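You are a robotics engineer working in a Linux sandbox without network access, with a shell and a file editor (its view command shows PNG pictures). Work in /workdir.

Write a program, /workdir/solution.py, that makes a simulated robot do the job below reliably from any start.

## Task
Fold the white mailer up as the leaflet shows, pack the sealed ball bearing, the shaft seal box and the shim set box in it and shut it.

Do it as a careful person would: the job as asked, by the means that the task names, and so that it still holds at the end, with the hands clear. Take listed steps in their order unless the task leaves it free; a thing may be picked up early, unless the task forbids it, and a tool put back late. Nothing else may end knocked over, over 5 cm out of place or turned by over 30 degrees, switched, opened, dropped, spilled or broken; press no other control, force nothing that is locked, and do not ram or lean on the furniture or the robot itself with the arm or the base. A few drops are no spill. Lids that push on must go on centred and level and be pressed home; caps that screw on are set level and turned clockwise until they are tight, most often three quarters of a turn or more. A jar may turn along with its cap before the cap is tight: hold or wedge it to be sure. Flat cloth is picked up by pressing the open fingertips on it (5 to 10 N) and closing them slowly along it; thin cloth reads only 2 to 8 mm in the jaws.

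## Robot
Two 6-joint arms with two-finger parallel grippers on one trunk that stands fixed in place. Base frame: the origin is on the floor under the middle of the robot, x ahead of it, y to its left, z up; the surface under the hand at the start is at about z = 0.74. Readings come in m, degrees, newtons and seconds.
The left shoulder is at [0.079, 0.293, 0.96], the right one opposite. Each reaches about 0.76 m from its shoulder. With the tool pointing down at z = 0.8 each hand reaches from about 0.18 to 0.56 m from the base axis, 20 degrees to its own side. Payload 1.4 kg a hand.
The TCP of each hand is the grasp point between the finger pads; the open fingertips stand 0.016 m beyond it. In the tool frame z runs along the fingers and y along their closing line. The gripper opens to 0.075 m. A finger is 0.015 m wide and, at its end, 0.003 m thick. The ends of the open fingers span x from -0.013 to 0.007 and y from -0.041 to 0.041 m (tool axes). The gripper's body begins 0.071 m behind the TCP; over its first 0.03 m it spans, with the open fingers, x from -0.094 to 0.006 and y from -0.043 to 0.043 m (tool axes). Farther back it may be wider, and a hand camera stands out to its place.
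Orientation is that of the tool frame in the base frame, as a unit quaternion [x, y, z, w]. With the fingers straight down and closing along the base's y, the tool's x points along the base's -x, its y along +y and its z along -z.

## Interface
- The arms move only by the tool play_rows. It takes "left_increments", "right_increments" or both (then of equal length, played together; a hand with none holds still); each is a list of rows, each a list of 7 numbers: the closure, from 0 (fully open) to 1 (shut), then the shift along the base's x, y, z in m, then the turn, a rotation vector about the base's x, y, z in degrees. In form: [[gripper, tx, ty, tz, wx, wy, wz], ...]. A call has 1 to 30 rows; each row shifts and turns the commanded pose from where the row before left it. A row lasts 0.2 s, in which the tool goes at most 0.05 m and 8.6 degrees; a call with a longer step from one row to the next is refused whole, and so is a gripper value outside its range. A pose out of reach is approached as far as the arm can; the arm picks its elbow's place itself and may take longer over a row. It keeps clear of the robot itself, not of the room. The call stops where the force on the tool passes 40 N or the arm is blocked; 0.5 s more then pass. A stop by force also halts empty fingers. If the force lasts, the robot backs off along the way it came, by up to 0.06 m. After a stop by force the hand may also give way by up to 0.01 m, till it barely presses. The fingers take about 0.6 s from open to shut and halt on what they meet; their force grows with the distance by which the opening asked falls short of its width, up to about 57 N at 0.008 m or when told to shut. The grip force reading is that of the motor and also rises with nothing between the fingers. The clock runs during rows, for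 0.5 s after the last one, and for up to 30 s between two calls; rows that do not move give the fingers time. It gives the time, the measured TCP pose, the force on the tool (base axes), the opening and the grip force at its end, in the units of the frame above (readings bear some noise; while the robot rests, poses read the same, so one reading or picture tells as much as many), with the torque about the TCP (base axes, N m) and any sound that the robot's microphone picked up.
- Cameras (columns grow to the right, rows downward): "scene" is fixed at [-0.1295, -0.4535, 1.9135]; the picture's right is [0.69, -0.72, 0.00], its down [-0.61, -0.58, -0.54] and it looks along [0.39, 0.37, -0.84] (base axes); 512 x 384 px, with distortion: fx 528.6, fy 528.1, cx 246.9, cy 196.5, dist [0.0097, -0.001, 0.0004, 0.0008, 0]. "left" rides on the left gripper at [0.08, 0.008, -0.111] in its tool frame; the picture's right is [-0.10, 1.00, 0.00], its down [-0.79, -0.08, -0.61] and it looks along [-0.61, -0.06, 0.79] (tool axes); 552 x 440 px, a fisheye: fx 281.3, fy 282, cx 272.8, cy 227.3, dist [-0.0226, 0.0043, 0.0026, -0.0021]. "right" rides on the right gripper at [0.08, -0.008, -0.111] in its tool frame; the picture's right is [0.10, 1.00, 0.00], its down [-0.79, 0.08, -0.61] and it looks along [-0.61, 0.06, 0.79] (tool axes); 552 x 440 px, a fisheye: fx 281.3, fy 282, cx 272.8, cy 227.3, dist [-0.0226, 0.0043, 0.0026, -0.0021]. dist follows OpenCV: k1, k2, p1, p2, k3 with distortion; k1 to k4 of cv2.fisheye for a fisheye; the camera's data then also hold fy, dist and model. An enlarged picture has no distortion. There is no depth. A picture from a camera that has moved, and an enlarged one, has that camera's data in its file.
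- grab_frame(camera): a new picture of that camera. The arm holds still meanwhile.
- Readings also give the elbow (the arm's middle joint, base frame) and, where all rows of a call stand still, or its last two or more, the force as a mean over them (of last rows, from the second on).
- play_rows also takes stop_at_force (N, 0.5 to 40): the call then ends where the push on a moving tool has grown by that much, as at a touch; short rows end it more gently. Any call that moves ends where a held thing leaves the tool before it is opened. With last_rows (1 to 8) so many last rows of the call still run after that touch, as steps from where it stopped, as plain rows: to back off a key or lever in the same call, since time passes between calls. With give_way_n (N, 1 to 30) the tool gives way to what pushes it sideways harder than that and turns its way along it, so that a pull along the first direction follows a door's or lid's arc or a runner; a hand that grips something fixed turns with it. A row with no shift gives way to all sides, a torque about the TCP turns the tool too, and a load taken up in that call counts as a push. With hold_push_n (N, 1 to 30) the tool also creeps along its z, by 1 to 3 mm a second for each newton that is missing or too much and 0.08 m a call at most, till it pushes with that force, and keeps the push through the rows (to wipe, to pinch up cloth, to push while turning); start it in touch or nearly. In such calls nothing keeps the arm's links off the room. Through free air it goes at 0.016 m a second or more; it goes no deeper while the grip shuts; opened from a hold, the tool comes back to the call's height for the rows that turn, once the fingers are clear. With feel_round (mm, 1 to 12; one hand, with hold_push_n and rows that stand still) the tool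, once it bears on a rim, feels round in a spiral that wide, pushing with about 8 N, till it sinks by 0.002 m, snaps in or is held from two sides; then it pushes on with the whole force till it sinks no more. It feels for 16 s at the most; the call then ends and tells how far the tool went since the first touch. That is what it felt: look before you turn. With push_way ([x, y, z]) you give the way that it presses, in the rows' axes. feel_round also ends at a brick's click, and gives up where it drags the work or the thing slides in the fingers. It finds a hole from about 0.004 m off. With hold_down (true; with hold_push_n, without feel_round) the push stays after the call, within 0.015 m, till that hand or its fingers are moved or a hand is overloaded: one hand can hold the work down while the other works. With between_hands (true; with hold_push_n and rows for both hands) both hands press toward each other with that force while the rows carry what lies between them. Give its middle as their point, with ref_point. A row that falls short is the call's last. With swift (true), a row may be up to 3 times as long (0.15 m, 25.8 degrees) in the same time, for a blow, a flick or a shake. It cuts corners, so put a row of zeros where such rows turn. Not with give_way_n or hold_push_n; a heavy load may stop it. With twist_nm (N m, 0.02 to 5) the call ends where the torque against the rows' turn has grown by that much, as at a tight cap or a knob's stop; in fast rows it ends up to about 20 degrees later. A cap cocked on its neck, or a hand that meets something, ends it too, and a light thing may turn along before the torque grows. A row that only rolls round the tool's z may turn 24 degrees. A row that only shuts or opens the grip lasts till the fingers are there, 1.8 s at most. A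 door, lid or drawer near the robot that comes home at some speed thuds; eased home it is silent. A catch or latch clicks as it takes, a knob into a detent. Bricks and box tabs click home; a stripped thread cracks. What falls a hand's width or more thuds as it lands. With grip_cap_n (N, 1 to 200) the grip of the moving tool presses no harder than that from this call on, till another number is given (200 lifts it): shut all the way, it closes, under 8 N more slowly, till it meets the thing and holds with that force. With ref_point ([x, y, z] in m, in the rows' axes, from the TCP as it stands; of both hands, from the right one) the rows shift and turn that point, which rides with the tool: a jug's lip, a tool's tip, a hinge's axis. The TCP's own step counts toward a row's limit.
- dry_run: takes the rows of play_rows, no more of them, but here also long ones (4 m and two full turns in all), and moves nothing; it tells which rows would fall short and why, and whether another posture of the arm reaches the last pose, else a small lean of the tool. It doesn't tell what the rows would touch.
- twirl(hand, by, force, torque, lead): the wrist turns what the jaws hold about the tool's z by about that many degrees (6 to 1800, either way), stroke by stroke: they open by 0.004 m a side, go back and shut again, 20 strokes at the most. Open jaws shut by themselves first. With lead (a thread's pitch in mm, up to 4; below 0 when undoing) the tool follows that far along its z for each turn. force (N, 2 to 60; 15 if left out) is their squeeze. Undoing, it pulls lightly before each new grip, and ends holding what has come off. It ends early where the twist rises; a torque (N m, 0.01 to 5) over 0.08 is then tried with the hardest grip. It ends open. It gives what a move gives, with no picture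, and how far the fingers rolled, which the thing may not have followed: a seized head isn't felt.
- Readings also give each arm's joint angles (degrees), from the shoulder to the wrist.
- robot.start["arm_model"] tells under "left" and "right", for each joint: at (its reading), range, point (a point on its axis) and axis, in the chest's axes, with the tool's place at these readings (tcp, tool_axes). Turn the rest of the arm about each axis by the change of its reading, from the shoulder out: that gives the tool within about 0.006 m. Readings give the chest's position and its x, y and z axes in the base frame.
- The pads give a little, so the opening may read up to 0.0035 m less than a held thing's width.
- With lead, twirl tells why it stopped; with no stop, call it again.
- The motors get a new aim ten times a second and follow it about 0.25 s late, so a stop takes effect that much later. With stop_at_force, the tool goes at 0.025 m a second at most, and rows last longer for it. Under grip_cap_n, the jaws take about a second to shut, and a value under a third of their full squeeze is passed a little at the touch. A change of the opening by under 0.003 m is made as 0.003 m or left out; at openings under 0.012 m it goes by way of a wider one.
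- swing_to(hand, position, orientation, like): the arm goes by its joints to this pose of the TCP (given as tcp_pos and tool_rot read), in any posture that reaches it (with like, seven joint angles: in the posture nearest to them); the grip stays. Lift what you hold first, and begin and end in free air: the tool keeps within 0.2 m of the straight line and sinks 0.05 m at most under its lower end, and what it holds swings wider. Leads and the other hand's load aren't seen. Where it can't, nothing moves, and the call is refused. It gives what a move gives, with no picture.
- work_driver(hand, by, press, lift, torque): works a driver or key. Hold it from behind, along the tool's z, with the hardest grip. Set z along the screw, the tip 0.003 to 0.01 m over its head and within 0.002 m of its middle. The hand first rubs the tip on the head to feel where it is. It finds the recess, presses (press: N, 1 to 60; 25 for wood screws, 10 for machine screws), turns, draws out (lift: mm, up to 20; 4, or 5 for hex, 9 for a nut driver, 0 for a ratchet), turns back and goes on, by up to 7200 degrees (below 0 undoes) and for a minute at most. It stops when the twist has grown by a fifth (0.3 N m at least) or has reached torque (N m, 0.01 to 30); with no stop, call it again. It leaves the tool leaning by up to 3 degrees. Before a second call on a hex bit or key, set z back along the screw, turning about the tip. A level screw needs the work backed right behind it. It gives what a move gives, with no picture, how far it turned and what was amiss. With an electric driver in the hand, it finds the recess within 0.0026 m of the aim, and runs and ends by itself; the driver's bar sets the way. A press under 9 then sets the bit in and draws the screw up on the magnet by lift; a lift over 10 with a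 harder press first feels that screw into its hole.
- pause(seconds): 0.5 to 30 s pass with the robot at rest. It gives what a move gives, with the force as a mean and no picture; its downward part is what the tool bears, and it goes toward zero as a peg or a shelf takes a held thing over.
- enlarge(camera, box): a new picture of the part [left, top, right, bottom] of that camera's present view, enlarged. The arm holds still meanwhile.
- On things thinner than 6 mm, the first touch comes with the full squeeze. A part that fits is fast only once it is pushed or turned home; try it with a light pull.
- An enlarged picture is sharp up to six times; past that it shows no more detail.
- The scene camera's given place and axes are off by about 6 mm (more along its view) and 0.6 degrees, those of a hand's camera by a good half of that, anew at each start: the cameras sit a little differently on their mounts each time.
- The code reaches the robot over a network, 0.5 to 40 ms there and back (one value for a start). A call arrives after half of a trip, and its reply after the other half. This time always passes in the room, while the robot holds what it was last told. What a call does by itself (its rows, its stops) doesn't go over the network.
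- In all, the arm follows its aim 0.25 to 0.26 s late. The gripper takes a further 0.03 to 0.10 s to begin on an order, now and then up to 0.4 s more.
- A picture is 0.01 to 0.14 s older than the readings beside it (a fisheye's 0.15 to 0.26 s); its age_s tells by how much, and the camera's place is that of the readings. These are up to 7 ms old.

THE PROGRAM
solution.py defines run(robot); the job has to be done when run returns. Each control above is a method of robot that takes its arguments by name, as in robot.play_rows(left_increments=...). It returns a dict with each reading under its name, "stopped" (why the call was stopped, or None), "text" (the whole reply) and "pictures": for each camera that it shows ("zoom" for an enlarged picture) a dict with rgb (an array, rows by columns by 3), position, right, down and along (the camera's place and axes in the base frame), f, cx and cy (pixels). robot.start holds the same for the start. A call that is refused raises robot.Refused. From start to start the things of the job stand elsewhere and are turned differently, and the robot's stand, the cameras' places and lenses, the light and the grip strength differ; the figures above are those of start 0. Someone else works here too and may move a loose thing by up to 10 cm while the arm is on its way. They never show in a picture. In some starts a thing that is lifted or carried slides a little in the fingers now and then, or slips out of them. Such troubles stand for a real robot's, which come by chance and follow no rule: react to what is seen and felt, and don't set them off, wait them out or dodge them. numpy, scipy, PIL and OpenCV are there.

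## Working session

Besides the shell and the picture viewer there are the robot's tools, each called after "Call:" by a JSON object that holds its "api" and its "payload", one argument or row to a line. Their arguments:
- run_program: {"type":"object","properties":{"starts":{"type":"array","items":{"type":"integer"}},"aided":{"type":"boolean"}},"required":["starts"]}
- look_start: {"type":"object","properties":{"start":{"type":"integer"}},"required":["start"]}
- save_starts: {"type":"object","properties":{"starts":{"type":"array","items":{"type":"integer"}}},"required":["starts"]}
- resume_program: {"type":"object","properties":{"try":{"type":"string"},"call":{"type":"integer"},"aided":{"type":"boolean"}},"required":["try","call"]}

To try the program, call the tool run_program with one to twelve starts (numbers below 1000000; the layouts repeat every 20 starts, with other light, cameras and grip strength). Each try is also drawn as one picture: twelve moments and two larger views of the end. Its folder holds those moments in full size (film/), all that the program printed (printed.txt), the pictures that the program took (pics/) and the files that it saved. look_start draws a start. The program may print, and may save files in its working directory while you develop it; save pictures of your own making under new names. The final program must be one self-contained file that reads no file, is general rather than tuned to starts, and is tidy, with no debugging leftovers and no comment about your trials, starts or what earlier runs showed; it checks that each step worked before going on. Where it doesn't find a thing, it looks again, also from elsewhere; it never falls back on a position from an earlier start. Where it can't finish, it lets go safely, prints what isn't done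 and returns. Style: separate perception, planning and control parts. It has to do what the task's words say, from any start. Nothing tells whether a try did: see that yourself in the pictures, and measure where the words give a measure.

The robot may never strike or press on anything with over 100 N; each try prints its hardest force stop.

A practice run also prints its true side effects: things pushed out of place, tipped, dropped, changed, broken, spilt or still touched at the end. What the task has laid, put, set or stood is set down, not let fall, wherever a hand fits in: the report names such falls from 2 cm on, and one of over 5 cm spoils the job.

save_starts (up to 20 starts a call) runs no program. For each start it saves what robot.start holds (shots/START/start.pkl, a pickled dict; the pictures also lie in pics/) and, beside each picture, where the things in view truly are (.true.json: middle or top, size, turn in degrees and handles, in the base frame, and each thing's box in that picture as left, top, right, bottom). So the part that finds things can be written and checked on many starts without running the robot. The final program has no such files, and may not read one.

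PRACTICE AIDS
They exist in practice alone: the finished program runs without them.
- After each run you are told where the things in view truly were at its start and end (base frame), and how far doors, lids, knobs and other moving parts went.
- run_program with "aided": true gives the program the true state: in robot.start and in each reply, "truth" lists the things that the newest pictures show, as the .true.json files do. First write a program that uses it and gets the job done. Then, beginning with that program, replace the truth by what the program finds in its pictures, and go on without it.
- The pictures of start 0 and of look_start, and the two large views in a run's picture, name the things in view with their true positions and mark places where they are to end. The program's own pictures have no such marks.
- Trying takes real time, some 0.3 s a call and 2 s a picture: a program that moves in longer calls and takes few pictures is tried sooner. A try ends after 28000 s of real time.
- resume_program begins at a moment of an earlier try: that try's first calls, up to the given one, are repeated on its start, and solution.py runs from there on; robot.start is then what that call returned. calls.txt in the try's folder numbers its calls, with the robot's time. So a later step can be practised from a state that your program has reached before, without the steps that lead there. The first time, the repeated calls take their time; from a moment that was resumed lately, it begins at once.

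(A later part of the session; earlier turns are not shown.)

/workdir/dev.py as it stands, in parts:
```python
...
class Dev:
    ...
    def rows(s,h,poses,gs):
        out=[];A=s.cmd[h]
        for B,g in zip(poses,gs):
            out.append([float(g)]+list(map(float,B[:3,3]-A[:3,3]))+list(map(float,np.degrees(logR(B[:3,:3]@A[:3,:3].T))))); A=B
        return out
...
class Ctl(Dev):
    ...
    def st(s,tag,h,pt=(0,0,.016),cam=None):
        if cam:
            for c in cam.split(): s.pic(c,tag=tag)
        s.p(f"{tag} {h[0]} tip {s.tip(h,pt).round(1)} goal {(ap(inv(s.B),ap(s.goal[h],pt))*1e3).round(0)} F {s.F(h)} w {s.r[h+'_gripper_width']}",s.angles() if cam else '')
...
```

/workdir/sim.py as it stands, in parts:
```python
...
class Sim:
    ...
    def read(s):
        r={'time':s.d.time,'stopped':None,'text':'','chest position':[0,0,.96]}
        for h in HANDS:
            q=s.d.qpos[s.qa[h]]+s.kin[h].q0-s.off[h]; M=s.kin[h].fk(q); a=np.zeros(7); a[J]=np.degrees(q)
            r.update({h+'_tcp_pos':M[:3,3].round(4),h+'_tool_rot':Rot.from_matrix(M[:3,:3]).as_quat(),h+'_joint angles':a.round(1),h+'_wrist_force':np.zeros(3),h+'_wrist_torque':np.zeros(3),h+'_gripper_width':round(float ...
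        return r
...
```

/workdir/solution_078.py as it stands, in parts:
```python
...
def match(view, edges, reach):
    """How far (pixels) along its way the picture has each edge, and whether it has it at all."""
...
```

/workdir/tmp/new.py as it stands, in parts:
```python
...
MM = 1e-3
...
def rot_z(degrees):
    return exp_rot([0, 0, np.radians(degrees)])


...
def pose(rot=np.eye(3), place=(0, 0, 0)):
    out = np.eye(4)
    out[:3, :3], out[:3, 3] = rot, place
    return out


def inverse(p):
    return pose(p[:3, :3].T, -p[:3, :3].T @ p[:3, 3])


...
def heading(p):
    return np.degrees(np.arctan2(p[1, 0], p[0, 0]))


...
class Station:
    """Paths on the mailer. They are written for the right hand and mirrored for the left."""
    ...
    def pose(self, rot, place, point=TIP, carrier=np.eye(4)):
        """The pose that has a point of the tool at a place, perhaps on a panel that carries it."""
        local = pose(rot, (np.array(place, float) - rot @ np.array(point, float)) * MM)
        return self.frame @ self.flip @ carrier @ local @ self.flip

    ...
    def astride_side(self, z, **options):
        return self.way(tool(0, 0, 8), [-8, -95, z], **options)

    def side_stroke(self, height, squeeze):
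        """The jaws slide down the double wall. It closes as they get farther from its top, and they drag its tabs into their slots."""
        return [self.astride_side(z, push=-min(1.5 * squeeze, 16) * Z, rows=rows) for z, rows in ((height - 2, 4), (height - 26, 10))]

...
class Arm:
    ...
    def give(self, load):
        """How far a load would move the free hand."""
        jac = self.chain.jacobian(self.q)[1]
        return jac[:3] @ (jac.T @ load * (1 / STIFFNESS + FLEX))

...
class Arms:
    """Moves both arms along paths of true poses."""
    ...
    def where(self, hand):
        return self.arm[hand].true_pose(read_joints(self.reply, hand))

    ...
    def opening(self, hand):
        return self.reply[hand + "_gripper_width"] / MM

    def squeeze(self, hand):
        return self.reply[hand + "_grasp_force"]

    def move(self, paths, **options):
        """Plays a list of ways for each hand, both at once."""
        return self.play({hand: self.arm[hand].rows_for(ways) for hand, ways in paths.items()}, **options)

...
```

View /workdir/tmp/a.png

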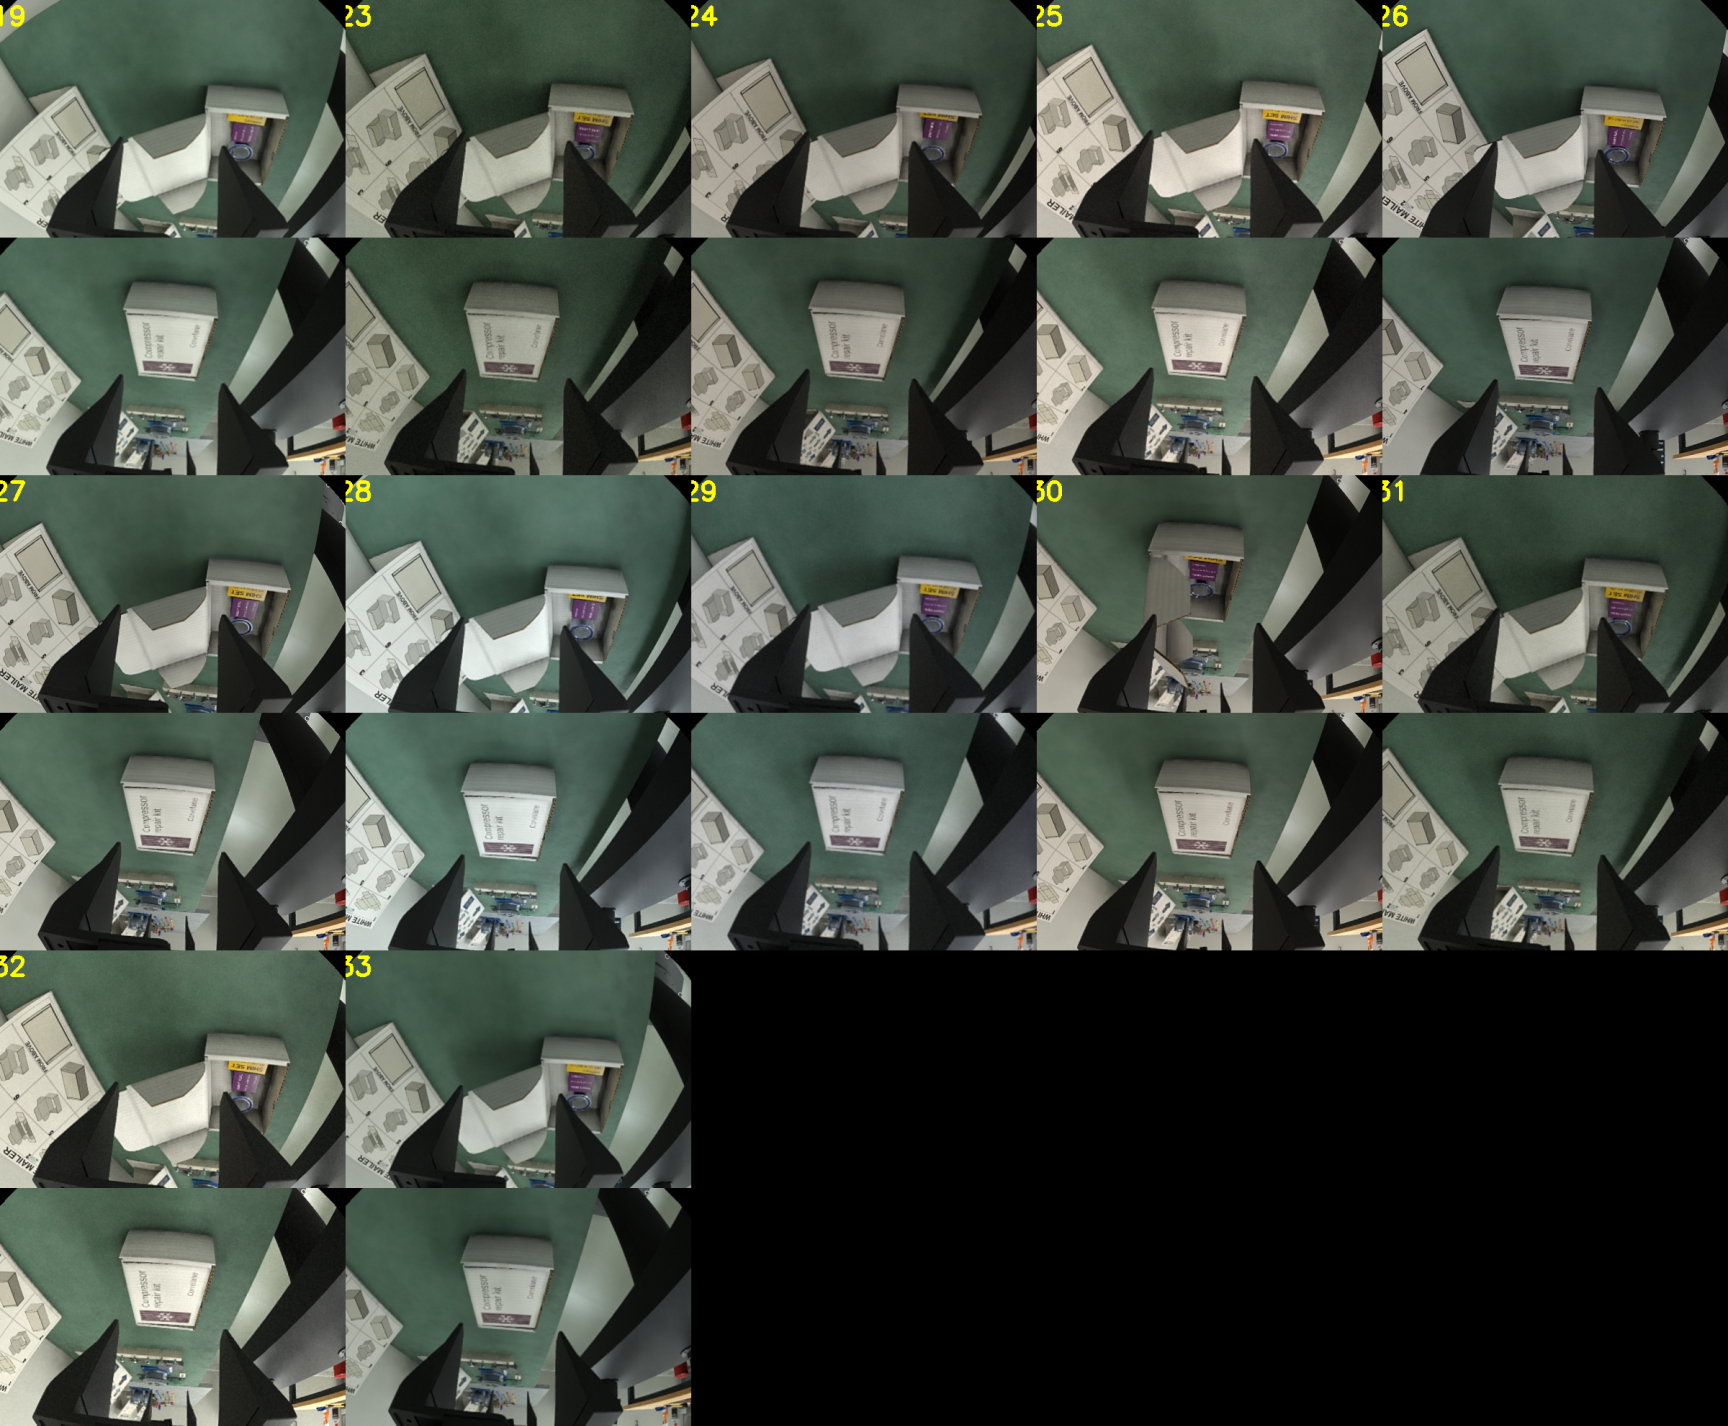

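```bash
cd /workdir; python3 - <<'E'
L=[l.split() for l in open('/workdir/runs/078_start125/calls.txt') if l[0].isdigit()]
t0=0
for l in L:
    n,t=int(l[0]),float(l[1])
    if 205<=n<=310: print(f"{n}:{t-t0:.1f}{'' if l[3]=='play_rows' else l[3][:2]}",end=' ')
    t0=t
E
echo; grep -h -i "stop" runs/0[67]*/log.txt | grep -i "force" | cut -c1-230 | head -12; cat stub.py; cat exp_plain.py
```

```text
205:1.5 206:1.5 207:4.9 208:0.0gr 209:0.1gr 210:6.1 211:0.9 212:0.9 213:0.9 214:2.3 215:2.0 216:1.1 217:1.1 218:1.6 219:1.1 220:1.2 221:1.1 222:1.1 223:1.7 224:4.9 225:4.2 226:1.1 227:1.1 228:1.9 229:0.9 230:2.7 231:0.7 232:1.2 233:3.3 234:2.2 235:3.3 236:1.7 237:3.1 238:3.9 239:0.8sw 240:4.5 241:0.7sw 242:2.5 243:1.6 244:3.9 245:0.0gr 246:0.0gr 247:6.2 248:2.1 249:4.6 250:1.1 251:1.1 252:1.1 253:0.7 254:1.5 255:1.6 256:4.9 257:0.0gr 258:0.0gr 259:6.1 260:0.9 261:1.0 262:0.9 263:2.2 264:4.5 265:1.1 266:1.1 267:1.1 268:0.8 269:1.5 270:1.5 271:4.9 272:0.0gr 273:0.1gr 274:6.2 275:0.9 276:0.9 277:2.1 278:1.9 279:1.1 280:1.2 281:1.6 282:1.1 283:1.1 284:1.1 285:1.2 286:1.5 287:1.1 288:1.1 289:1.9 290:1.4 291:2.1 292:3.3 293:2.9 294:2.1 295:2.9 296:4.3 297:0.7sw 298:4.5 299:0.8sw 300:2.5 301:1.5 302:3.5 303:0.0gr 304:0.1gr 305:4.5 306:6.4 307:0.9 308:0.9 309:0.0gr 310:2.2 
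  NOTE 494 ['stopped in row 10 (left hand): the force on the tool passed its limit at 58 N (the readings are from after the stop); the commanded pose is now the measured one'] [('stops so far', '1, the hardest at 58 N')]
  NOTE 478 ['stopped in row 4 (left hand): the force on the tool passed its limit at 40 N (the readings are from after the stop); the commanded pose is now the measured one'] [('stops so far', '1, the hardest at 40 N')]
  NOTE 132 ['stopped in row 13 (right hand): the force on the tool passed its limit at 40 N (the readings are from after the stop); the commanded pose is now the measured one'] [('stops so far', '1, the hardest at 40 N')]
  NOTE 134 ['stopped in row 14 (right hand): the force on the tool passed its limit at 40 N (the readings are from after the stop); the commanded pose is now the measured one'] [('stops so far', '1, the hardest at 40 N')]
  NOTE 493 ['stopped in row 14 (left hand): the force on the tool passed its limit at 40 N (the readings are from after the stop); the commanded pose is now the measured one'] [('stops so far', '1, the hardest at 40 N')]
  NOTE 518 ['stopped in row 14 (left hand): the force on the tool passed its limit at 62 N (the readings are from after the stop); the commanded pose is now the measured one'] [('stops so far', '1, the hardest at 62 N')]
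  NOTE 309 ['stopped in row 7 (left hand): the force on the tool passed its limit at 54 N (the readings are from after the stop); the commanded pose is now the measured one'] [('stops so far', '1, the hardest at 54 N')]
  NOTE 454 ['stopped in row 7 (left hand): the force on the tool passed its limit at 40 N (the readings are from after the stop); the commanded pose is now the measured one'] [('stops so far', '2, the hardest at 54 N')]
  NOTE 472 ['stopped in row 8 (left hand): the force on the tool passed its limit at 42 N (the readings are from after the stop); the commanded pose is now the measured one'] [('stops so far', '1, the hardest at 42 N')]
  NOTE 143 ['stopped in row 14 (right hand): the force on the tool passed its limit at 40 N (the readings are from after the stop); the commanded pose is now the measured one'] [('stops so far', '1, the hardest at 40 N')]
import sys; sys.path.insert(0,'/workdir'); from exp import run
from lab import *
import traceback
UPTO=None; WATCH={}
def run(robot):
    L=Lab(robot)
    try:
        if L.tap.resumed:
            for h in HANDS: L.arms.arm[h].lost=True; L.arms.resume(h)
        for n,f in L.job.steps():
            L.watch=WATCH.get(n); L.stage(n,f)
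            if n==UPTO: return
        L.job.withdraw(); L.arms.wait(20); L.tap.grab_frame(camera='scene'); L.tap.p('== END',L.tap.angles())
    except (Trouble,robot.Refused) as e: L.tap.p('== TROUBLE',e); print('TROUBLE',e)
    except Exception: L.tap.p('== ERROR',traceback.format_exc()); print('ERROR')
    finally: L.tap.save()
```

```bash
cd /workdir && for f in $(grep -l "passed its limit at [5-9]" runs/0[5-7]*/log.txt); do echo "## $f"; grep -B5 -A1 "passed its limit at [5-9]" $f | cut -c1-210; done | head -50; sed -n 1,60p lab.py | cut -c1-220
```

```text
## runs/053_start0/log.txt
[262] roll_side:308 x0.9-1 l(-8,76,18) e(0,-4,-1) w36 LIW=60 LWT=91 RBE=83 box=379,-7,1,y-4,t0
[263] roll_side:309 l(-7,89,13) e(1,-6,1) w9 LIW=103 LWT=77 box=378,-9,1,y-3,t0
[264] lock_side:321 l(-9,91,22) e(-1,-4,-2) w22 box=379,-9,1,y-3,t0
[265] lock_side:322 l(-10,92,22) e(-2,-3,-2) w9 
[266] lock_side:323 l(-11,92,20) e(-3,-3,9) w9 box=378,-9,1,y-3,t0
  NOTE 267 ['stopped in row 2 (left hand): the force on the tool passed its limit at 67 N (the readings are from after the stop); the commanded pose is now the measured one'] [('stops so far', '1, the hardest a
[267] lock_side:321 l(-13,100,5) e(0,0,0) w22 LIW=100 LWT=79 box=379,-9,1,y-3,t0
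## runs/060_start24/log.txt
[490] stroke:381 l(-12,97,32) e(-4,2,-6) w20.1 g0 
  NOTE 491 ['stopped in row 6 (left hand): the held thing left the tool; the commanded pose is now the measured one'] []
[492] stroke:382 l(-15,98,33) e(-7,3,-5) w9.5 g10 LIW=121 LWT=58 RBE=65 box=434,29,6,y-1,t2
[492] stroke:382 l(-15,98,33) e(-7,3,-5) w9.5 g10 
  NOTE 493 ['stopped in row 3 (left hand): the held thing left the tool; the commanded pose is now the measured one'] []
  NOTE 494 ['stopped in row 10 (left hand): the force on the tool passed its limit at 58 N (the readings are from after the stop); the commanded pose is now the measured one'] [('stops so far', '1, the hardest 
[494] stroke:383 l(-17,96,4) e(0,0,0) w10.9 g11 RBE=63 box=434,25,1,y-3,t0
## runs/069_start24/log.txt
[515] stroke:381 l(-12,97,32) e(-4,2,-6) w16.8 g1 LIW=115 LWT=55 RBE=62 box=411,37,4,y-4,t2 ez=31
[515] stroke:381 l(-12,97,32) e(-4,2,-6) w16.8 g1 
  NOTE 516 ['stopped in row 7 (left hand): the held thing left the tool; the commanded pose is now the measured one'] []
[517] stroke:382 l(-14,97,33) e(-6,2,-5) w9.4 g9 LIW=119 LWT=60 RBE=64 box=411,36,5,y-3,t1 ez=32
[517] stroke:382 l(-14,97,33) e(-6,2,-5) w9.4 g9 
  NOTE 518 ['stopped in row 14 (left hand): the force on the tool passed its limit at 62 N (the readings are from after the stop); the commanded pose is now the measured one'] [('stops so far', '1, the hardest 
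[518] stroke:383 l(-15,97,4) e(0,0,0) w11.2 g6 RBE=62 box=411,34,0,y-4,t0 ez=30
## runs/069_start34/log.txt
[305] stroke:383 l(-17,96,25) e(-9,1,14) w8.4 g54 box=391,2,1,y-4,t0 ez=30
[306] stroke:381 l(-10,96,33) e(-2,1,-2) w15.5 g2 LIW=111 LWT=61 RBE=74 box=394,4,2,y-6,t1 ez=31
  NOTE 307 ['stopped in row 7 (left hand): the held thing left the tool; the commanded pose is now the measured one'] []
[308] stroke:382 l(-15,94,34) e(-7,-1,-1) w9.3 g14 LIW=115 LWT=64 RBE=76 box=394,2,2,y-4,t1
[308] stroke:382 l(-15,94,34) e(-7,-1,-1) w9.3 g14 
  NOTE 309 ['stopped in row 7 (left hand): the force on the tool passed its limit at 54 N (the readings are from after the stop); the commanded pose is now the measured one'] [('stops so far', '1, the hardest a
[309] stroke:383 l(-25,99,4) e(0,0,0) w10.5 g7 LIW=113 LWT=67 RBE=74 box=393,5,1,y-5,t0 ez=29
"""dev harness: loads src/ parts, adds truth-based eyes, logging, checkpoints"""
import sys,glob,pickle,os,time,copy,inspect
sys.path.insert(0,'/workdir')
for _f in sorted(glob.glob('/workdir/src/[a-z]_*.py')): exec(compile(open(_f).read(),_f,'exec'),globals())
import dev
np.set_printoptions(precision=0,suppress=True,linewidth=170,floatmode='fixed')
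AB=lambda n:''.join(w[0] for w in n.split()).upper()
class Tap:
    """wraps the robot: counts calls, logs notes and pictures"""
    def __init__(s,robot,out=None):
        s.robot=robot; s.Refused=robot.Refused; s.start=dict(robot.start); s.n=0; s.log=[]; s.truth={}; s.sim=bool(robot.start.get('sim')); s.tag=''; s.last=s.start; s.probe=None
        s.f=out or (sys.stdout if s.sim else open('log.txt','w')); s.resumed=s.start['time']>1 and not s.sim; s.seen={}; s.looks=[]
        s.upd(s.start)
    def p(s,*a): print(*a,file=s.f,flush=True)
    def upd(s,r):
        for t in r.get('truth') or []:
            n=t['name'].replace('white mailer ','').replace('tuck flap','tuck'); s.truth[n]=t
    def __getattr__(s,name):
        if name.startswith('__'): raise AttributeError(name)
        def call(**k):
            r=getattr(s.robot,name)(**k); s.n+=1; s.upd(r); lite={a:b for a,b in r.items() if a not in('pictures','truth')}
            if name in('grab_frame','enlarge'): s.log.append(('pic',k['camera'],dict(list(r['pictures'].values())[0]),r.get('truth'),s.last,s.tag))
            elif name!='dry_run':
                s.last=lite; s.log.append(('move',lite,name,s.tag,k,s.probe() if s.probe else None))
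                note=[x for x in r['text'].split('\n') if x and not x.startswith(('left_','right_','chest','time')) and 'allow a turn' not in x and 'stops so far' not in x]
                if note or r['stopped']: s.p('  NOTE',s.n,str(note)[:200],[(a,b) for a,b in r.items() if not a.startswith(('left','right','chest','time','text','stopped','pictures','truth'))])
            return r
        return call
    def angles(s,before=None):
        if 'white mailer' not in s.truth: return ''
        t=s.truth['white mailer']; now={AB(n):round(x['now']) for n,x in sorted(s.truth.items()) if 'now' in x}
        now['box']=f"{t['centre'][0]*1e3:.0f},{t['centre'][1]*1e3:.0f},{t['centre'][2]*1e3-741:.0f},y{(t['yaw']+270)%360-180:.0f},t{t['tilt']:.0f}"
        if 'left back ear' in s.truth: now['ez']=f"{(s.truth['left back ear']['centre'][2]-t['centre'][2])*1e3:.0f}"
        for n in ('sealed ball bearing','shaft seal box','shim set box'):
            if n in s.truth:
                p=apply(inverse(dev.box_frame(s.truth)),s.truth[n]['centre'])/MM
                if abs(p[0])<70 and abs(p[1])<100: now[n.split()[1]]=f"{p[0]:.0f},{p[1]:.0f},{p[2]:.0f}"
        old=before if before is not None else {}
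        ch={k:v for k,v in now.items() if (v!=old.get(k) if isinstance(v,str) else abs(v-old.get(k,0))>1.5)}; old.update(ch)
        return ' '.join(f'{k}={v}' for k,v in ch.items())
    def save(s):
        if s.sim:
            ims=[]
            for l in s.log:
                if l[0]=='pic' and l[2]['rgb'] is not None: im=l[2]['rgb'].copy(); cv2.putText(im,l[5],(4,16),0,.5,(255,255,0),1); ims.append(im)
            if ims: dev.montage(ims[::max(1,-(-len(ims)//12))][-12:],4,'/workdir/tmp/a.png',.85)
        else: pickle.dump((s.start,s.log),open('log.pkl','wb')); pickle.dump(s.looks,open('looks.pkl','wb'))
_jf=Arm.joints_for; WORST={}
def _jf2(s,*a):
    q,m=_jf(s,*a)
    if m>1.5e-3 and m>WORST.get(s.hand,(0,))[0]: WORST[s.hand]=(round(float(m),3),np.degrees(q).round().astype(int).tolist())
    return q,m
Arm.joints_for=_jf2
LASTFIT=[None]; _merit=merit
def merit(found):
    LASTFIT[0]=found; return _merit(found)
class Lab:
    """runs the steps of the Job with per-call logging and checkpoints"""
    def __init__(s,robot,out=None):
        s.tap=Tap(robot,out); s.arms=Arms(s.tap); s.done=[]; s.shown={}; s.watch=None
```

```bash
cd /workdir && cat > solution.py <<'E'
def run(robot):
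    s=robot.start
    print({k:s[k] for k in s if 'stop' in k or 'force' in k or 'width' in k or k in('heard','time')})
E
```

```text
(no output)
```

Call:
{"api": "resume_program", "payload": {
  "try": "078_start125",
  "call": 235
}}

```text
start 125: the program ran to its end; ended at 430 s after 0 calls; force stops 0; side effects: kit mailer right back ear is still touched; kit mailer left side is still touched; kit mailer left inner is still touched; picture: runs/079_start125/film.png
truly, at the start (base frame, m): white mailer middle [0.351, -0.009, 0.741], turned -100.0 degrees; sealed ball bearing middle [0.501, 0.242, 0.75], turned 137.0 degrees; white mailer inside top [0.355, -0.01, 0.743], turned -100.0 degrees; shaft seal box middle [0.364, -0.31, 0.749], turned -55.0 degrees; shim set box middle [0.567, -0.254, 0.748], turned -25.0 degrees; white mailer right wall top middle [0.322, -0.171, 0.741], turned to 0.0 degrees (shut 90.0, open 0.0); white mailer right inner wall middle [0.315, -0.205, 0.741], turned to 0.0 degrees (shut 90.0, open 0.0); white mailer right outer wall middle [0.328, -0.137, 0.741], turned to 0.0 degrees (shut 90.0, open 0.0); white mailer left front ear middle [0.283, 0.128, 0.741], turned to -0.0 degrees (shut 90.0, open 0.0); white mailer left outer wall middle [0.375, 0.119, 0.741], turned to 0.0 degrees (shut 90.0, open 0.0); white mailer right back ear middle [0.419, -0.146, 0.741], turned to 0.0 degrees (shut 90.0, open 0.0); white mailer left wall top middle [0.381, 0.153, 0.741], turned to 0.0 degrees (shut 90.0, open 0.0); white mailer front wall middle [0.26, 0.008, 0.741], turned to 0.0 degrees (shut 90.0, open 0.0); white mailer left inner wall middle [0.387, 0.187, 0.741], turned to 0.0 degrees (shut 90.0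, open 0.0); white mailer right front ear middle [0.239, -0.113, 0.741], turned to -0.0 degrees (shut 90.0, open 0.0); white mailer left back ear middle [0.464, 0.095, 0.741], turned to 0.0 degrees (shut 90.0, open 0.0)
truly, at the end (base frame, m): white mailer middle [0.382, -0.01, 0.742], turned -93.0 degrees; sealed ball bearing middle [0.501, 0.242, 0.75], turned 137.0 degrees; white mailer inside top [0.386, -0.01, 0.744], turned -93.0 degrees; shaft seal box middle [0.353, -0.314, 0.749], turned -91.0 degrees; shim set box middle [0.567, -0.254, 0.748], turned -25.0 degrees; white mailer left outer wall middle [0.387, 0.088, 0.773], turned to 90.3 degrees (shut 90.0, open 0.0); white mailer left inner wall middle [0.387, 0.082, 0.774], turned to 99.1 degrees (shut 90.0, open 0.0); white mailer left front ear middle [0.352, 0.087, 0.773], turned to 89.8 degrees (shut 90.0, open 0.0); white mailer right back ear middle [0.414, -0.109, 0.775], turned to 83.3 degrees (shut 90.0, open 0.0); white mailer left wall top middle [0.387, 0.085, 0.805], turned to 81.3 degrees (shut 90.0, open 0.0); white mailer left back ear middle [0.423, 0.083, 0.774], turned to 89.8 degrees (shut 90.0, open 0.0); white mailer right front ear middle [0.343, -0.106, 0.774], turned to 83.7 degrees (shut 90.0, open 0.0); white mailer right outer wall middle [0.376, -0.14, 0.743], turned to 0.0 degrees (shut 90.0, open 0.0); white mailer right wall top middle [0.375, -0.175, 0.743], turned to -0.1 degrees (shut 90.0, open 0.0); white mailer front wall middle [0.32, -0.007, 0.773], turned to 88.0 degrees (shut 90.0, open 0.0); white mailer right lid wing middle [0.495, -0.119, 0.842], turned to 42.6 degrees (shut 90.0, open 0.0)
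truly, parts that move: white mailer right wall top turns from 90 (shut) to 0 (open) degrees: 0 at the start, -0.1 to 0.1 on the way, -0.1 at the end; white mailer right inner wall turns from 90 (shut) to 0 (open) degrees: 0 at the start, 0 to 0.2 on the way, 0.1 at the end; white mailer right outer wall turns from 90 (shut) to 0 (open) degrees: 0 at the start, -0.2 to 1.6 on the way, 0 at the end; white mailer left front ear turns from 90 (shut) to 0 (open) degrees: -0 at the start, -30.3 to 152.3 on the way, 89.8 at the end; white mailer left outer wall turns from 90 (shut) to 0 (open) degrees: 0 at the start, -6.2 to 90.4 on the way, 90.3 at the end; white mailer right back ear turns from 90 (shut) to 0 (open) degrees: 0 at the start, -33.6 to 151.2 on the way, 83.3 at the end; white mailer left wall top turns from 90 (shut) to 0 (open) degrees: 0 at the start, -0.2 to 95.4 on the way, 81.3 at the end; white mailer front wall turns from 90 (shut) to 0 (open) degrees: 0 at the start, 0 to 147.7 on the way, 88 at the end
{'stopped': None, 'time': 429.7, 'left_wrist_force': [-0.5, -0.8, 7.5], 'left_gripper_width': 0.0095, 'left_grasp_force': 5.4, 'right_wrist_force': [1.7, 1.5, -0.9], 'right_gripper_width': 0.002, 'right_grasp_force': 51.7}
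```

```bash
cd /workdir; python3 - <<'E'
import glob
for d in sorted(glob.glob('/workdir/runs/078_*')):
    L=[l.split() for l in open(d+'/calls.txt') if l[0].isdigit()]
    T=[float(l[1]) for l in L]; D=[0]+[b-a for a,b in zip(T,T[1:])]
    g=[i for i,l in enumerate(L) if l[3]=='grab_frame']
    segs=[(a,b) for a,b in zip(g,g[1:]) if b-a>18 and T[a]>350 and T[b]<T[-1]-250]
    a,b=segs[-1]
    print(d[-3:],L[b-1][0],' '.join(f"{D[i]:.1f}{'' if L[i][3]=='play_rows' else 's'}" for i in range(b-15,b)))
E
```

```text
119 335 1.0 2.8 1.2 3.5 2.0 3.3 2.8 4.5 0.8s 4.8 0.7s 1.0 2.9 1.5 3.4
123 302 1.5 1.6 1.2 1.6 1.5 2.8 1.2 2.8 4.3 0.8s 4.7 0.8s 2.9 1.5 3.4
124 332 1.5 1.3 1.7 1.1 1.5 2.4 0.7 3.0 4.5 0.8s 4.5 0.8s 2.5 1.6 3.5
125 302 1.1 1.9 1.4 2.1 3.3 2.9 2.1 2.9 4.3 0.7s 4.5 0.8s 2.5 1.5 3.5
126 279 1.1 1.5 2.6 0.8 3.3 2.8 3.4 3.1 4.6 0.7s 4.6 0.7s 2.6 1.5 3.4
127 325 1.4 2.5 0.5 3.8 2.5 3.3 2.8 4.3 0.8s 4.5 0.7s 1.0 2.5 1.5 3.4
128 339 1.5 1.2 1.1 1.4 1.5 2.3 0.6 2.7 4.4 0.8s 4.7 0.8s 2.7 1.6 3.4
129 325 1.7 1.1 1.1 1.6 1.0 2.1 2.6 4.5 4.8 0.9 0.9 0.9 2.5 1.6 3.5
130 325 1.1 1.2 1.1 1.0 2.1 3.6 1.9 3.4 2.5 4.6 4.7 0.9 2.6 1.5 3.4
131 302 1.1 1.1 1.3 1.5 1.1 1.2 1.2 0.9 2.2 2.7 4.5 4.8 2.5 1.5 3.4
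132 338 1.5 1.2 1.1 1.2 1.4 2.1 2.8 4.5 4.7 1.0 0.9 0.9 2.5 1.6 3.3
133 336 1.6 1.1 1.2 1.2 1.4 2.1 3.6 1.9 3.3 3.2 4.5 4.6 2.5 1.5 3.4
```

```bash
cd /workdir; grep -h -A3 "stroke:38[2-9]\|stroke:4" runs/072*/log.txt | grep -v "held thing" | cut -c1-120 | awk '!s[$1]++' | head -30
cat > tmp/probe_stroke.py <<'E'
import sys; sys.path.insert(0,'/workdir')
from lab import *
def run(robot):
    A=Arms(robot); h='right'; log=[]
    frame=A.where(h)@inverse(Station(np.eye(4),h).astride_side(37).pose)
    frame=pose(rot_z(heading(frame)),frame[:3,3]); st=Station(frame,h)
    fix=inverse(st.astride_side(37).pose)@A.where(h); z0=A.where(h)[2,3]
    def show(t):
        r=A.reply; print(t,'z',round(37+(A.where(h)[2,3]-z0)/MM,1),'w',A.opening(h),'g',A.squeeze(h),r[h+'_wrist_force'],r.get('heard'),str(r['stopped'])[:90],r.get('stops so far'))
    show('start')
    A.arm[h].gap=9.5
    ways=[w._replace(pose=w.pose@fix) for w in st.side_stroke(37,A.squeeze(h))]
    print('give',A.arm[h].give(ways[-1].load)/MM)
    A.move({h:ways}); show('stroke')
E
cp tmp/probe_stroke.py solution.py
```

```text
[337] stroke:382 r(-7,-95,37) e(1,-0,0) w9.6 g5 BW=89 box=373,2,1,y0,t0 ez=30
[338] stroke:383 r(-8,-95,9) e(0,0,-2) w9.5 g4 RIW=98 RWT=83 box=373,2,0,y0,t0 ez=31
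[339] roll_side:352 r(-3,-93,91) e(5,2,6) w28 RIW=96
[342] travel r(-0,-89,75) e(-0,1,-3) w0 RLW=39
[344] fold_side:325 r(-3,-94,66) e(-3,-4,-0) w0 RIW=88 RWT=91 box=373,2,1,y0,t0 ez=30
--
[271] stroke:382 l(-8,95,38) e(-0,-0,1) w11.8 g6 LIW=109 box=376,-8,8,y-1,t6 ez=26
[272] stroke:383 l(-14,97,10) e(-6,2,-1) w8.5 g52 RBE=82 box=376,-5,1,y-2,t0 ez=32
[273] stroke:381 l(-6,95,35) e(2,0,0) w16.5 g0 box=377,-4,1,y-3,t0
[274] stroke:382 l(-7,96,36) e(1,1,1) w9.5 g2 box=377,-6,1,y-2,t0
[275] stroke:383 l(-7,96,12) e(1,1,3) w9.7 g4 LIW=100 LWT=80 box=377,-6,1,y-3,t0
[276] stroke:381 l(-6,95,38) e(2,0,-0) w16.5 g0 
[277] stroke:382 l(-8,95,38) e(0,-0,0) w8.8 g56 LIW=102 box=377,-6,1,y-2,t0
[278] stroke:383 l(-10,95,31) e(-2,0,19) w8.8 g55 
[279] stroke:381 l(-7,94,36) e(1,-1,3) w16.8 g0 LWT=78
[280] stroke:382 l(-7,95,36) e(1,-0,3) w9.7 g3 
  NOTE 281 ['heard: click, click'] [('heard', 'click, click')]
[281] stroke:383 l(-8,95,7) e(0,0,0) w9.7 g3 FW=88 LIW=100 LWT=81 box=377,-5,1,y-2,t0
[282] turn_down:376 r(9,-101,84) e(3,0,1) w24.3 box=378,-4,0,y-2,t0
[283] roll_side:352 l(-2,96,86) e(6,1,1) w28 box=378,-7,0,y-1,t0
[286] travel l(3,90,78) e(3,-0,-0) w0 BW=88
[255] stroke:382 l(-9,94,37) e(-1,-1,-0) w9.0 g25 LWT=79 box=382,-8,1,y-2,t0
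[256] stroke:383 l(-18,99,4) e(-10,4,-7) w10.1 g0 FW=88 LIW=99 LWT=82 box=382,-4,1,y-3,t0
[257] turn_down:376 r(8,-100,85) e(2,2,2) w24.0 box=382,-4,0,y-3,t0
[258] roll_side:352 l(-4,93,86) e(5,-2,1) w28 box=382,-4,0,y-2,t0
[261] travel l(0,90,78) e(0,0,-0) w0 BW=87
[301] stroke:382 r(-6,-95,39) e(2,0,2) w10.0 g1 box=386,3,1,y-3,t0 ez=31
[302] stroke:383 r(-5,-94,14) e(3,1,3) w9.5 g2 RIW=101 RWT=80 box=387,4,0,y-3,t0 ez=32
[303] stroke:381 r(-7,-95,35) e(1,0,0) w17.4 g0 
[304] stroke:382 r(-7,-95,35) e(1,0,0) w9.5 g3 box=387,4,1,y-3,t0 ez=31
```

Call:
{"api": "resume_program", "payload": {
  "try": "078_start125",
  "call": 293
}}

```text
start 125: the program ran to its end; ended at 544 s after 1 calls; force stops 0; side effects: kit mailer right side is still touched; kit mailer right inner is still touched; kit mailer right dust is still touched; picture: runs/080_start125/film.png
truly, at the start (base frame, m): white mailer middle [0.351, -0.009, 0.741], turned -100.0 degrees; sealed ball bearing middle [0.501, 0.242, 0.75], turned 137.0 degrees; white mailer inside top [0.355, -0.01, 0.743], turned -100.0 degrees; shaft seal box middle [0.364, -0.31, 0.749], turned -55.0 degrees; shim set box middle [0.567, -0.254, 0.748], turned -25.0 degrees; white mailer right wall top middle [0.322, -0.171, 0.741], turned to 0.0 degrees (shut 90.0, open 0.0); white mailer right inner wall middle [0.315, -0.205, 0.741], turned to 0.0 degrees (shut 90.0, open 0.0); white mailer right outer wall middle [0.328, -0.137, 0.741], turned to 0.0 degrees (shut 90.0, open 0.0); white mailer left front ear middle [0.283, 0.128, 0.741], turned to -0.0 degrees (shut 90.0, open 0.0); white mailer left outer wall middle [0.375, 0.119, 0.741], turned to 0.0 degrees (shut 90.0, open 0.0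); white mailer right back ear middle [0.419, -0.146, 0.741], turned to 0.0 degrees (shut 90.0, open 0.0); white mailer left wall top middle [0.381, 0.153, 0.741], turned to 0.0 degrees (shut 90.0, open 0.0); white mailer front wall middle [0.26, 0.008, 0.741], turned to 0.0 degrees (shut 90.0, open 0.0); white mailer left inner wall middle [0.387, 0.187, 0.741], turned to 0.0 degrees (shut 90.0, open 0.0); white mailer right front ear middle [0.239, -0.113, 0.741], turned to -0.0 degrees (shut 90.0, open 0.0); white mailer left back ear middle [0.464, 0.095, 0.741], turned to 0.0 degrees (shut 90.0, open 0.0)
truly, at the end (base frame, m): white mailer middle [0.377, -0.016, 0.741], turned -92.0 degrees; sealed ball bearing middle [0.501, 0.242, 0.75], turned 137.0 degrees; white mailer inside top [0.381, -0.016, 0.743], turned -92.0 degrees; shaft seal box middle [0.353, -0.314, 0.749], turned -91.0 degrees; shim set box middle [0.567, -0.254, 0.748], turned -25.0 degrees; white mailer right front ear middle [0.339, -0.11, 0.772], turned to 89.6 degrees (shut 90.0, open 0.0); white mailer right outer wall middle [0.373, -0.114, 0.773], turned to 90.0 degrees (shut 90.0, open 0.0); white mailer right inner wall middle [0.374, -0.108, 0.774], turned to 97.7 degrees (shut 90.0, open 0.0); white mailer left inner wall middle [0.38, 0.075, 0.773], turned to 88.4 degrees (shut 90.0, open 0.0); white mailer left outer wall middle [0.38, 0.082, 0.773], turned to 89.6 degrees (shut 90.0, open 0.0); white mailer right wall top middle [0.374, -0.111, 0.805], turned to 82.7 degrees (shut 90.0, open 0.0); white mailer left wall top middle [0.38, 0.079, 0.804], turned to 90.9 degrees (shut 90.0, open 0.0); white mailer right back ear middle [0.408, -0.112, 0.772], turned to 89.6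 degrees (shut 90.0, open 0.0); white mailer left front ear middle [0.346, 0.08, 0.772], turned to 89.5 degrees (shut 90.0, open 0.0); white mailer back wall middle [0.439, -0.018, 0.773], turned to 89.1 degrees (shut 90.0, open 0.0); white mailer front wall middle [0.315, -0.014, 0.773], turned to 89.3 degrees (shut 90.0, open 0.0)
truly, parts that move: white mailer right wall top turns from 90 (shut) to 0 (open) degrees: 0 at the start, -0.1 to 98.5 on the way, 82.7 at the end; white mailer right inner wall turns from 90 (shut) to 0 (open) degrees: 0 at the start, -1.6 to 107.7 on the way, 97.7 at the end; white mailer right outer wall turns from 90 (shut) to 0 (open) degrees: 0 at the start, 0 to 90.4 on the way, 90 at the end; white mailer left front ear turns from 90 (shut) to 0 (open) degrees: -0 at the start, -0 to 89.8 on the way, 89.5 at the end; white mailer left outer wall turns from 90 (shut) to 0 (open) degrees: 0 at the start, 0 to 90.3 on the way, 89.6 at the end; white mailer right back ear turns from 90 (shut) to 0 (open) degrees: 0 at the start, 0 to 90 on the way, 89.6 at the end; white mailer left wall top turns from 90 (shut) to 0 (open) degrees: 0 at the start, 0 to 91 on the way, 90.9 at the end; white mailer front wall turns from 90 (shut) to 0 (open) degrees: 0 at the start, 0 to 89.3 on the way, 89.3 at the end
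start z 37.0 w 9.2 g 26.1 [-0.2, 0.2, -1.4] click, click None None
give [-27. -20. -38.]
stroke z 6.1 w 10.0 g 3.5 [0.0, -0.4, 6.3] None None None
```

```bash
cd /workdir && cp solution_078.py solution.py; python3 - <<'E'
import re,glob
for f in sorted(glob.glob('/workdir/runs/06[08]_*/log.txt')+glob.glob('/workdir/runs/07*/log.txt')):
    L=open(f).read().split('\n'); rows={}; clicks=set()
    for l in L:
        m=re.match(r'\[(\d+)\] stroke:(\d+) (.)\(-?\d+,-?\d+,(-?\d+)\) e\(-?\d+,-?\d+,(-?\d+)\) w([\d.]+) g(-?\d+)',l)
        if m: rows[int(m[1])]=m.groups()[1:]
        m=re.match(r'  NOTE (\d+) .*click',l)
        if m: clicks.add(int(m[1]))
    if not rows: continue
    top=max(r[0] for r in rows.values()); out=[]
    for n,r in rows.items():
        if r[0]==top and n-1 in rows:
            p=rows[n-1]; c='C0' if n-2 in clicks else 'C1' if n-1 in clicks else 'C2' if n in clicks else 'Cn' if n+1 in clicks else ''
            if c or '07' in f.split('/')[3][:2]: out.append(f"{r[1]} g{p[5]}>{r[5]} z{r[2]} lag{r[3]} {c}")
    if out: print(f.split('/')[3],' | '.join(out))
E
```

```text
060_start37 l g5>7 z14 lag2 C2 | r g7>6 z8 lag-4 C2
060_start41 r g8>6 z6 lag-6 C2
060_start43 l g0>27 z11 lag-1 C2 | r g1>6 z22 lag10 C2
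060_start45 l g5>6 z11 lag-1 C2 | r g4>5 z12 lag-0 C2
060_start47 l g4>5 z13 lag1 C2 | r g1>1 z17 lag0 C2
060_start53 l g4>6 z18 lag2 C2 | r g5>6 z12 lag0 C2
060_start58 r g5>4 z15 lag-3 C2
068_start56 l g0>2 z15 lag4 C2
072_start29 r g5>4 z9 lag-2 C0
072_start41 l g6>52 z10 lag-1  | l g2>4 z12 lag3  | l g56>55 z31 lag19  | l g3>3 z7 lag0 C2
072_start45 l g25>0 z4 lag-7 C2 | r g1>2 z14 lag3  | r g3>4 z9 lag0 C2
072_start56 l g4>4 z9 lag-2 C2 | r g1>23 z11 lag-0 C2
072_start62 l g5>5 z11 lag-0 C2 | r g4>5 z10 lag-1 C2
072_start66 l g6>7 z11 lag0 C2 | r g0>0 z9 lag-2 C0
```

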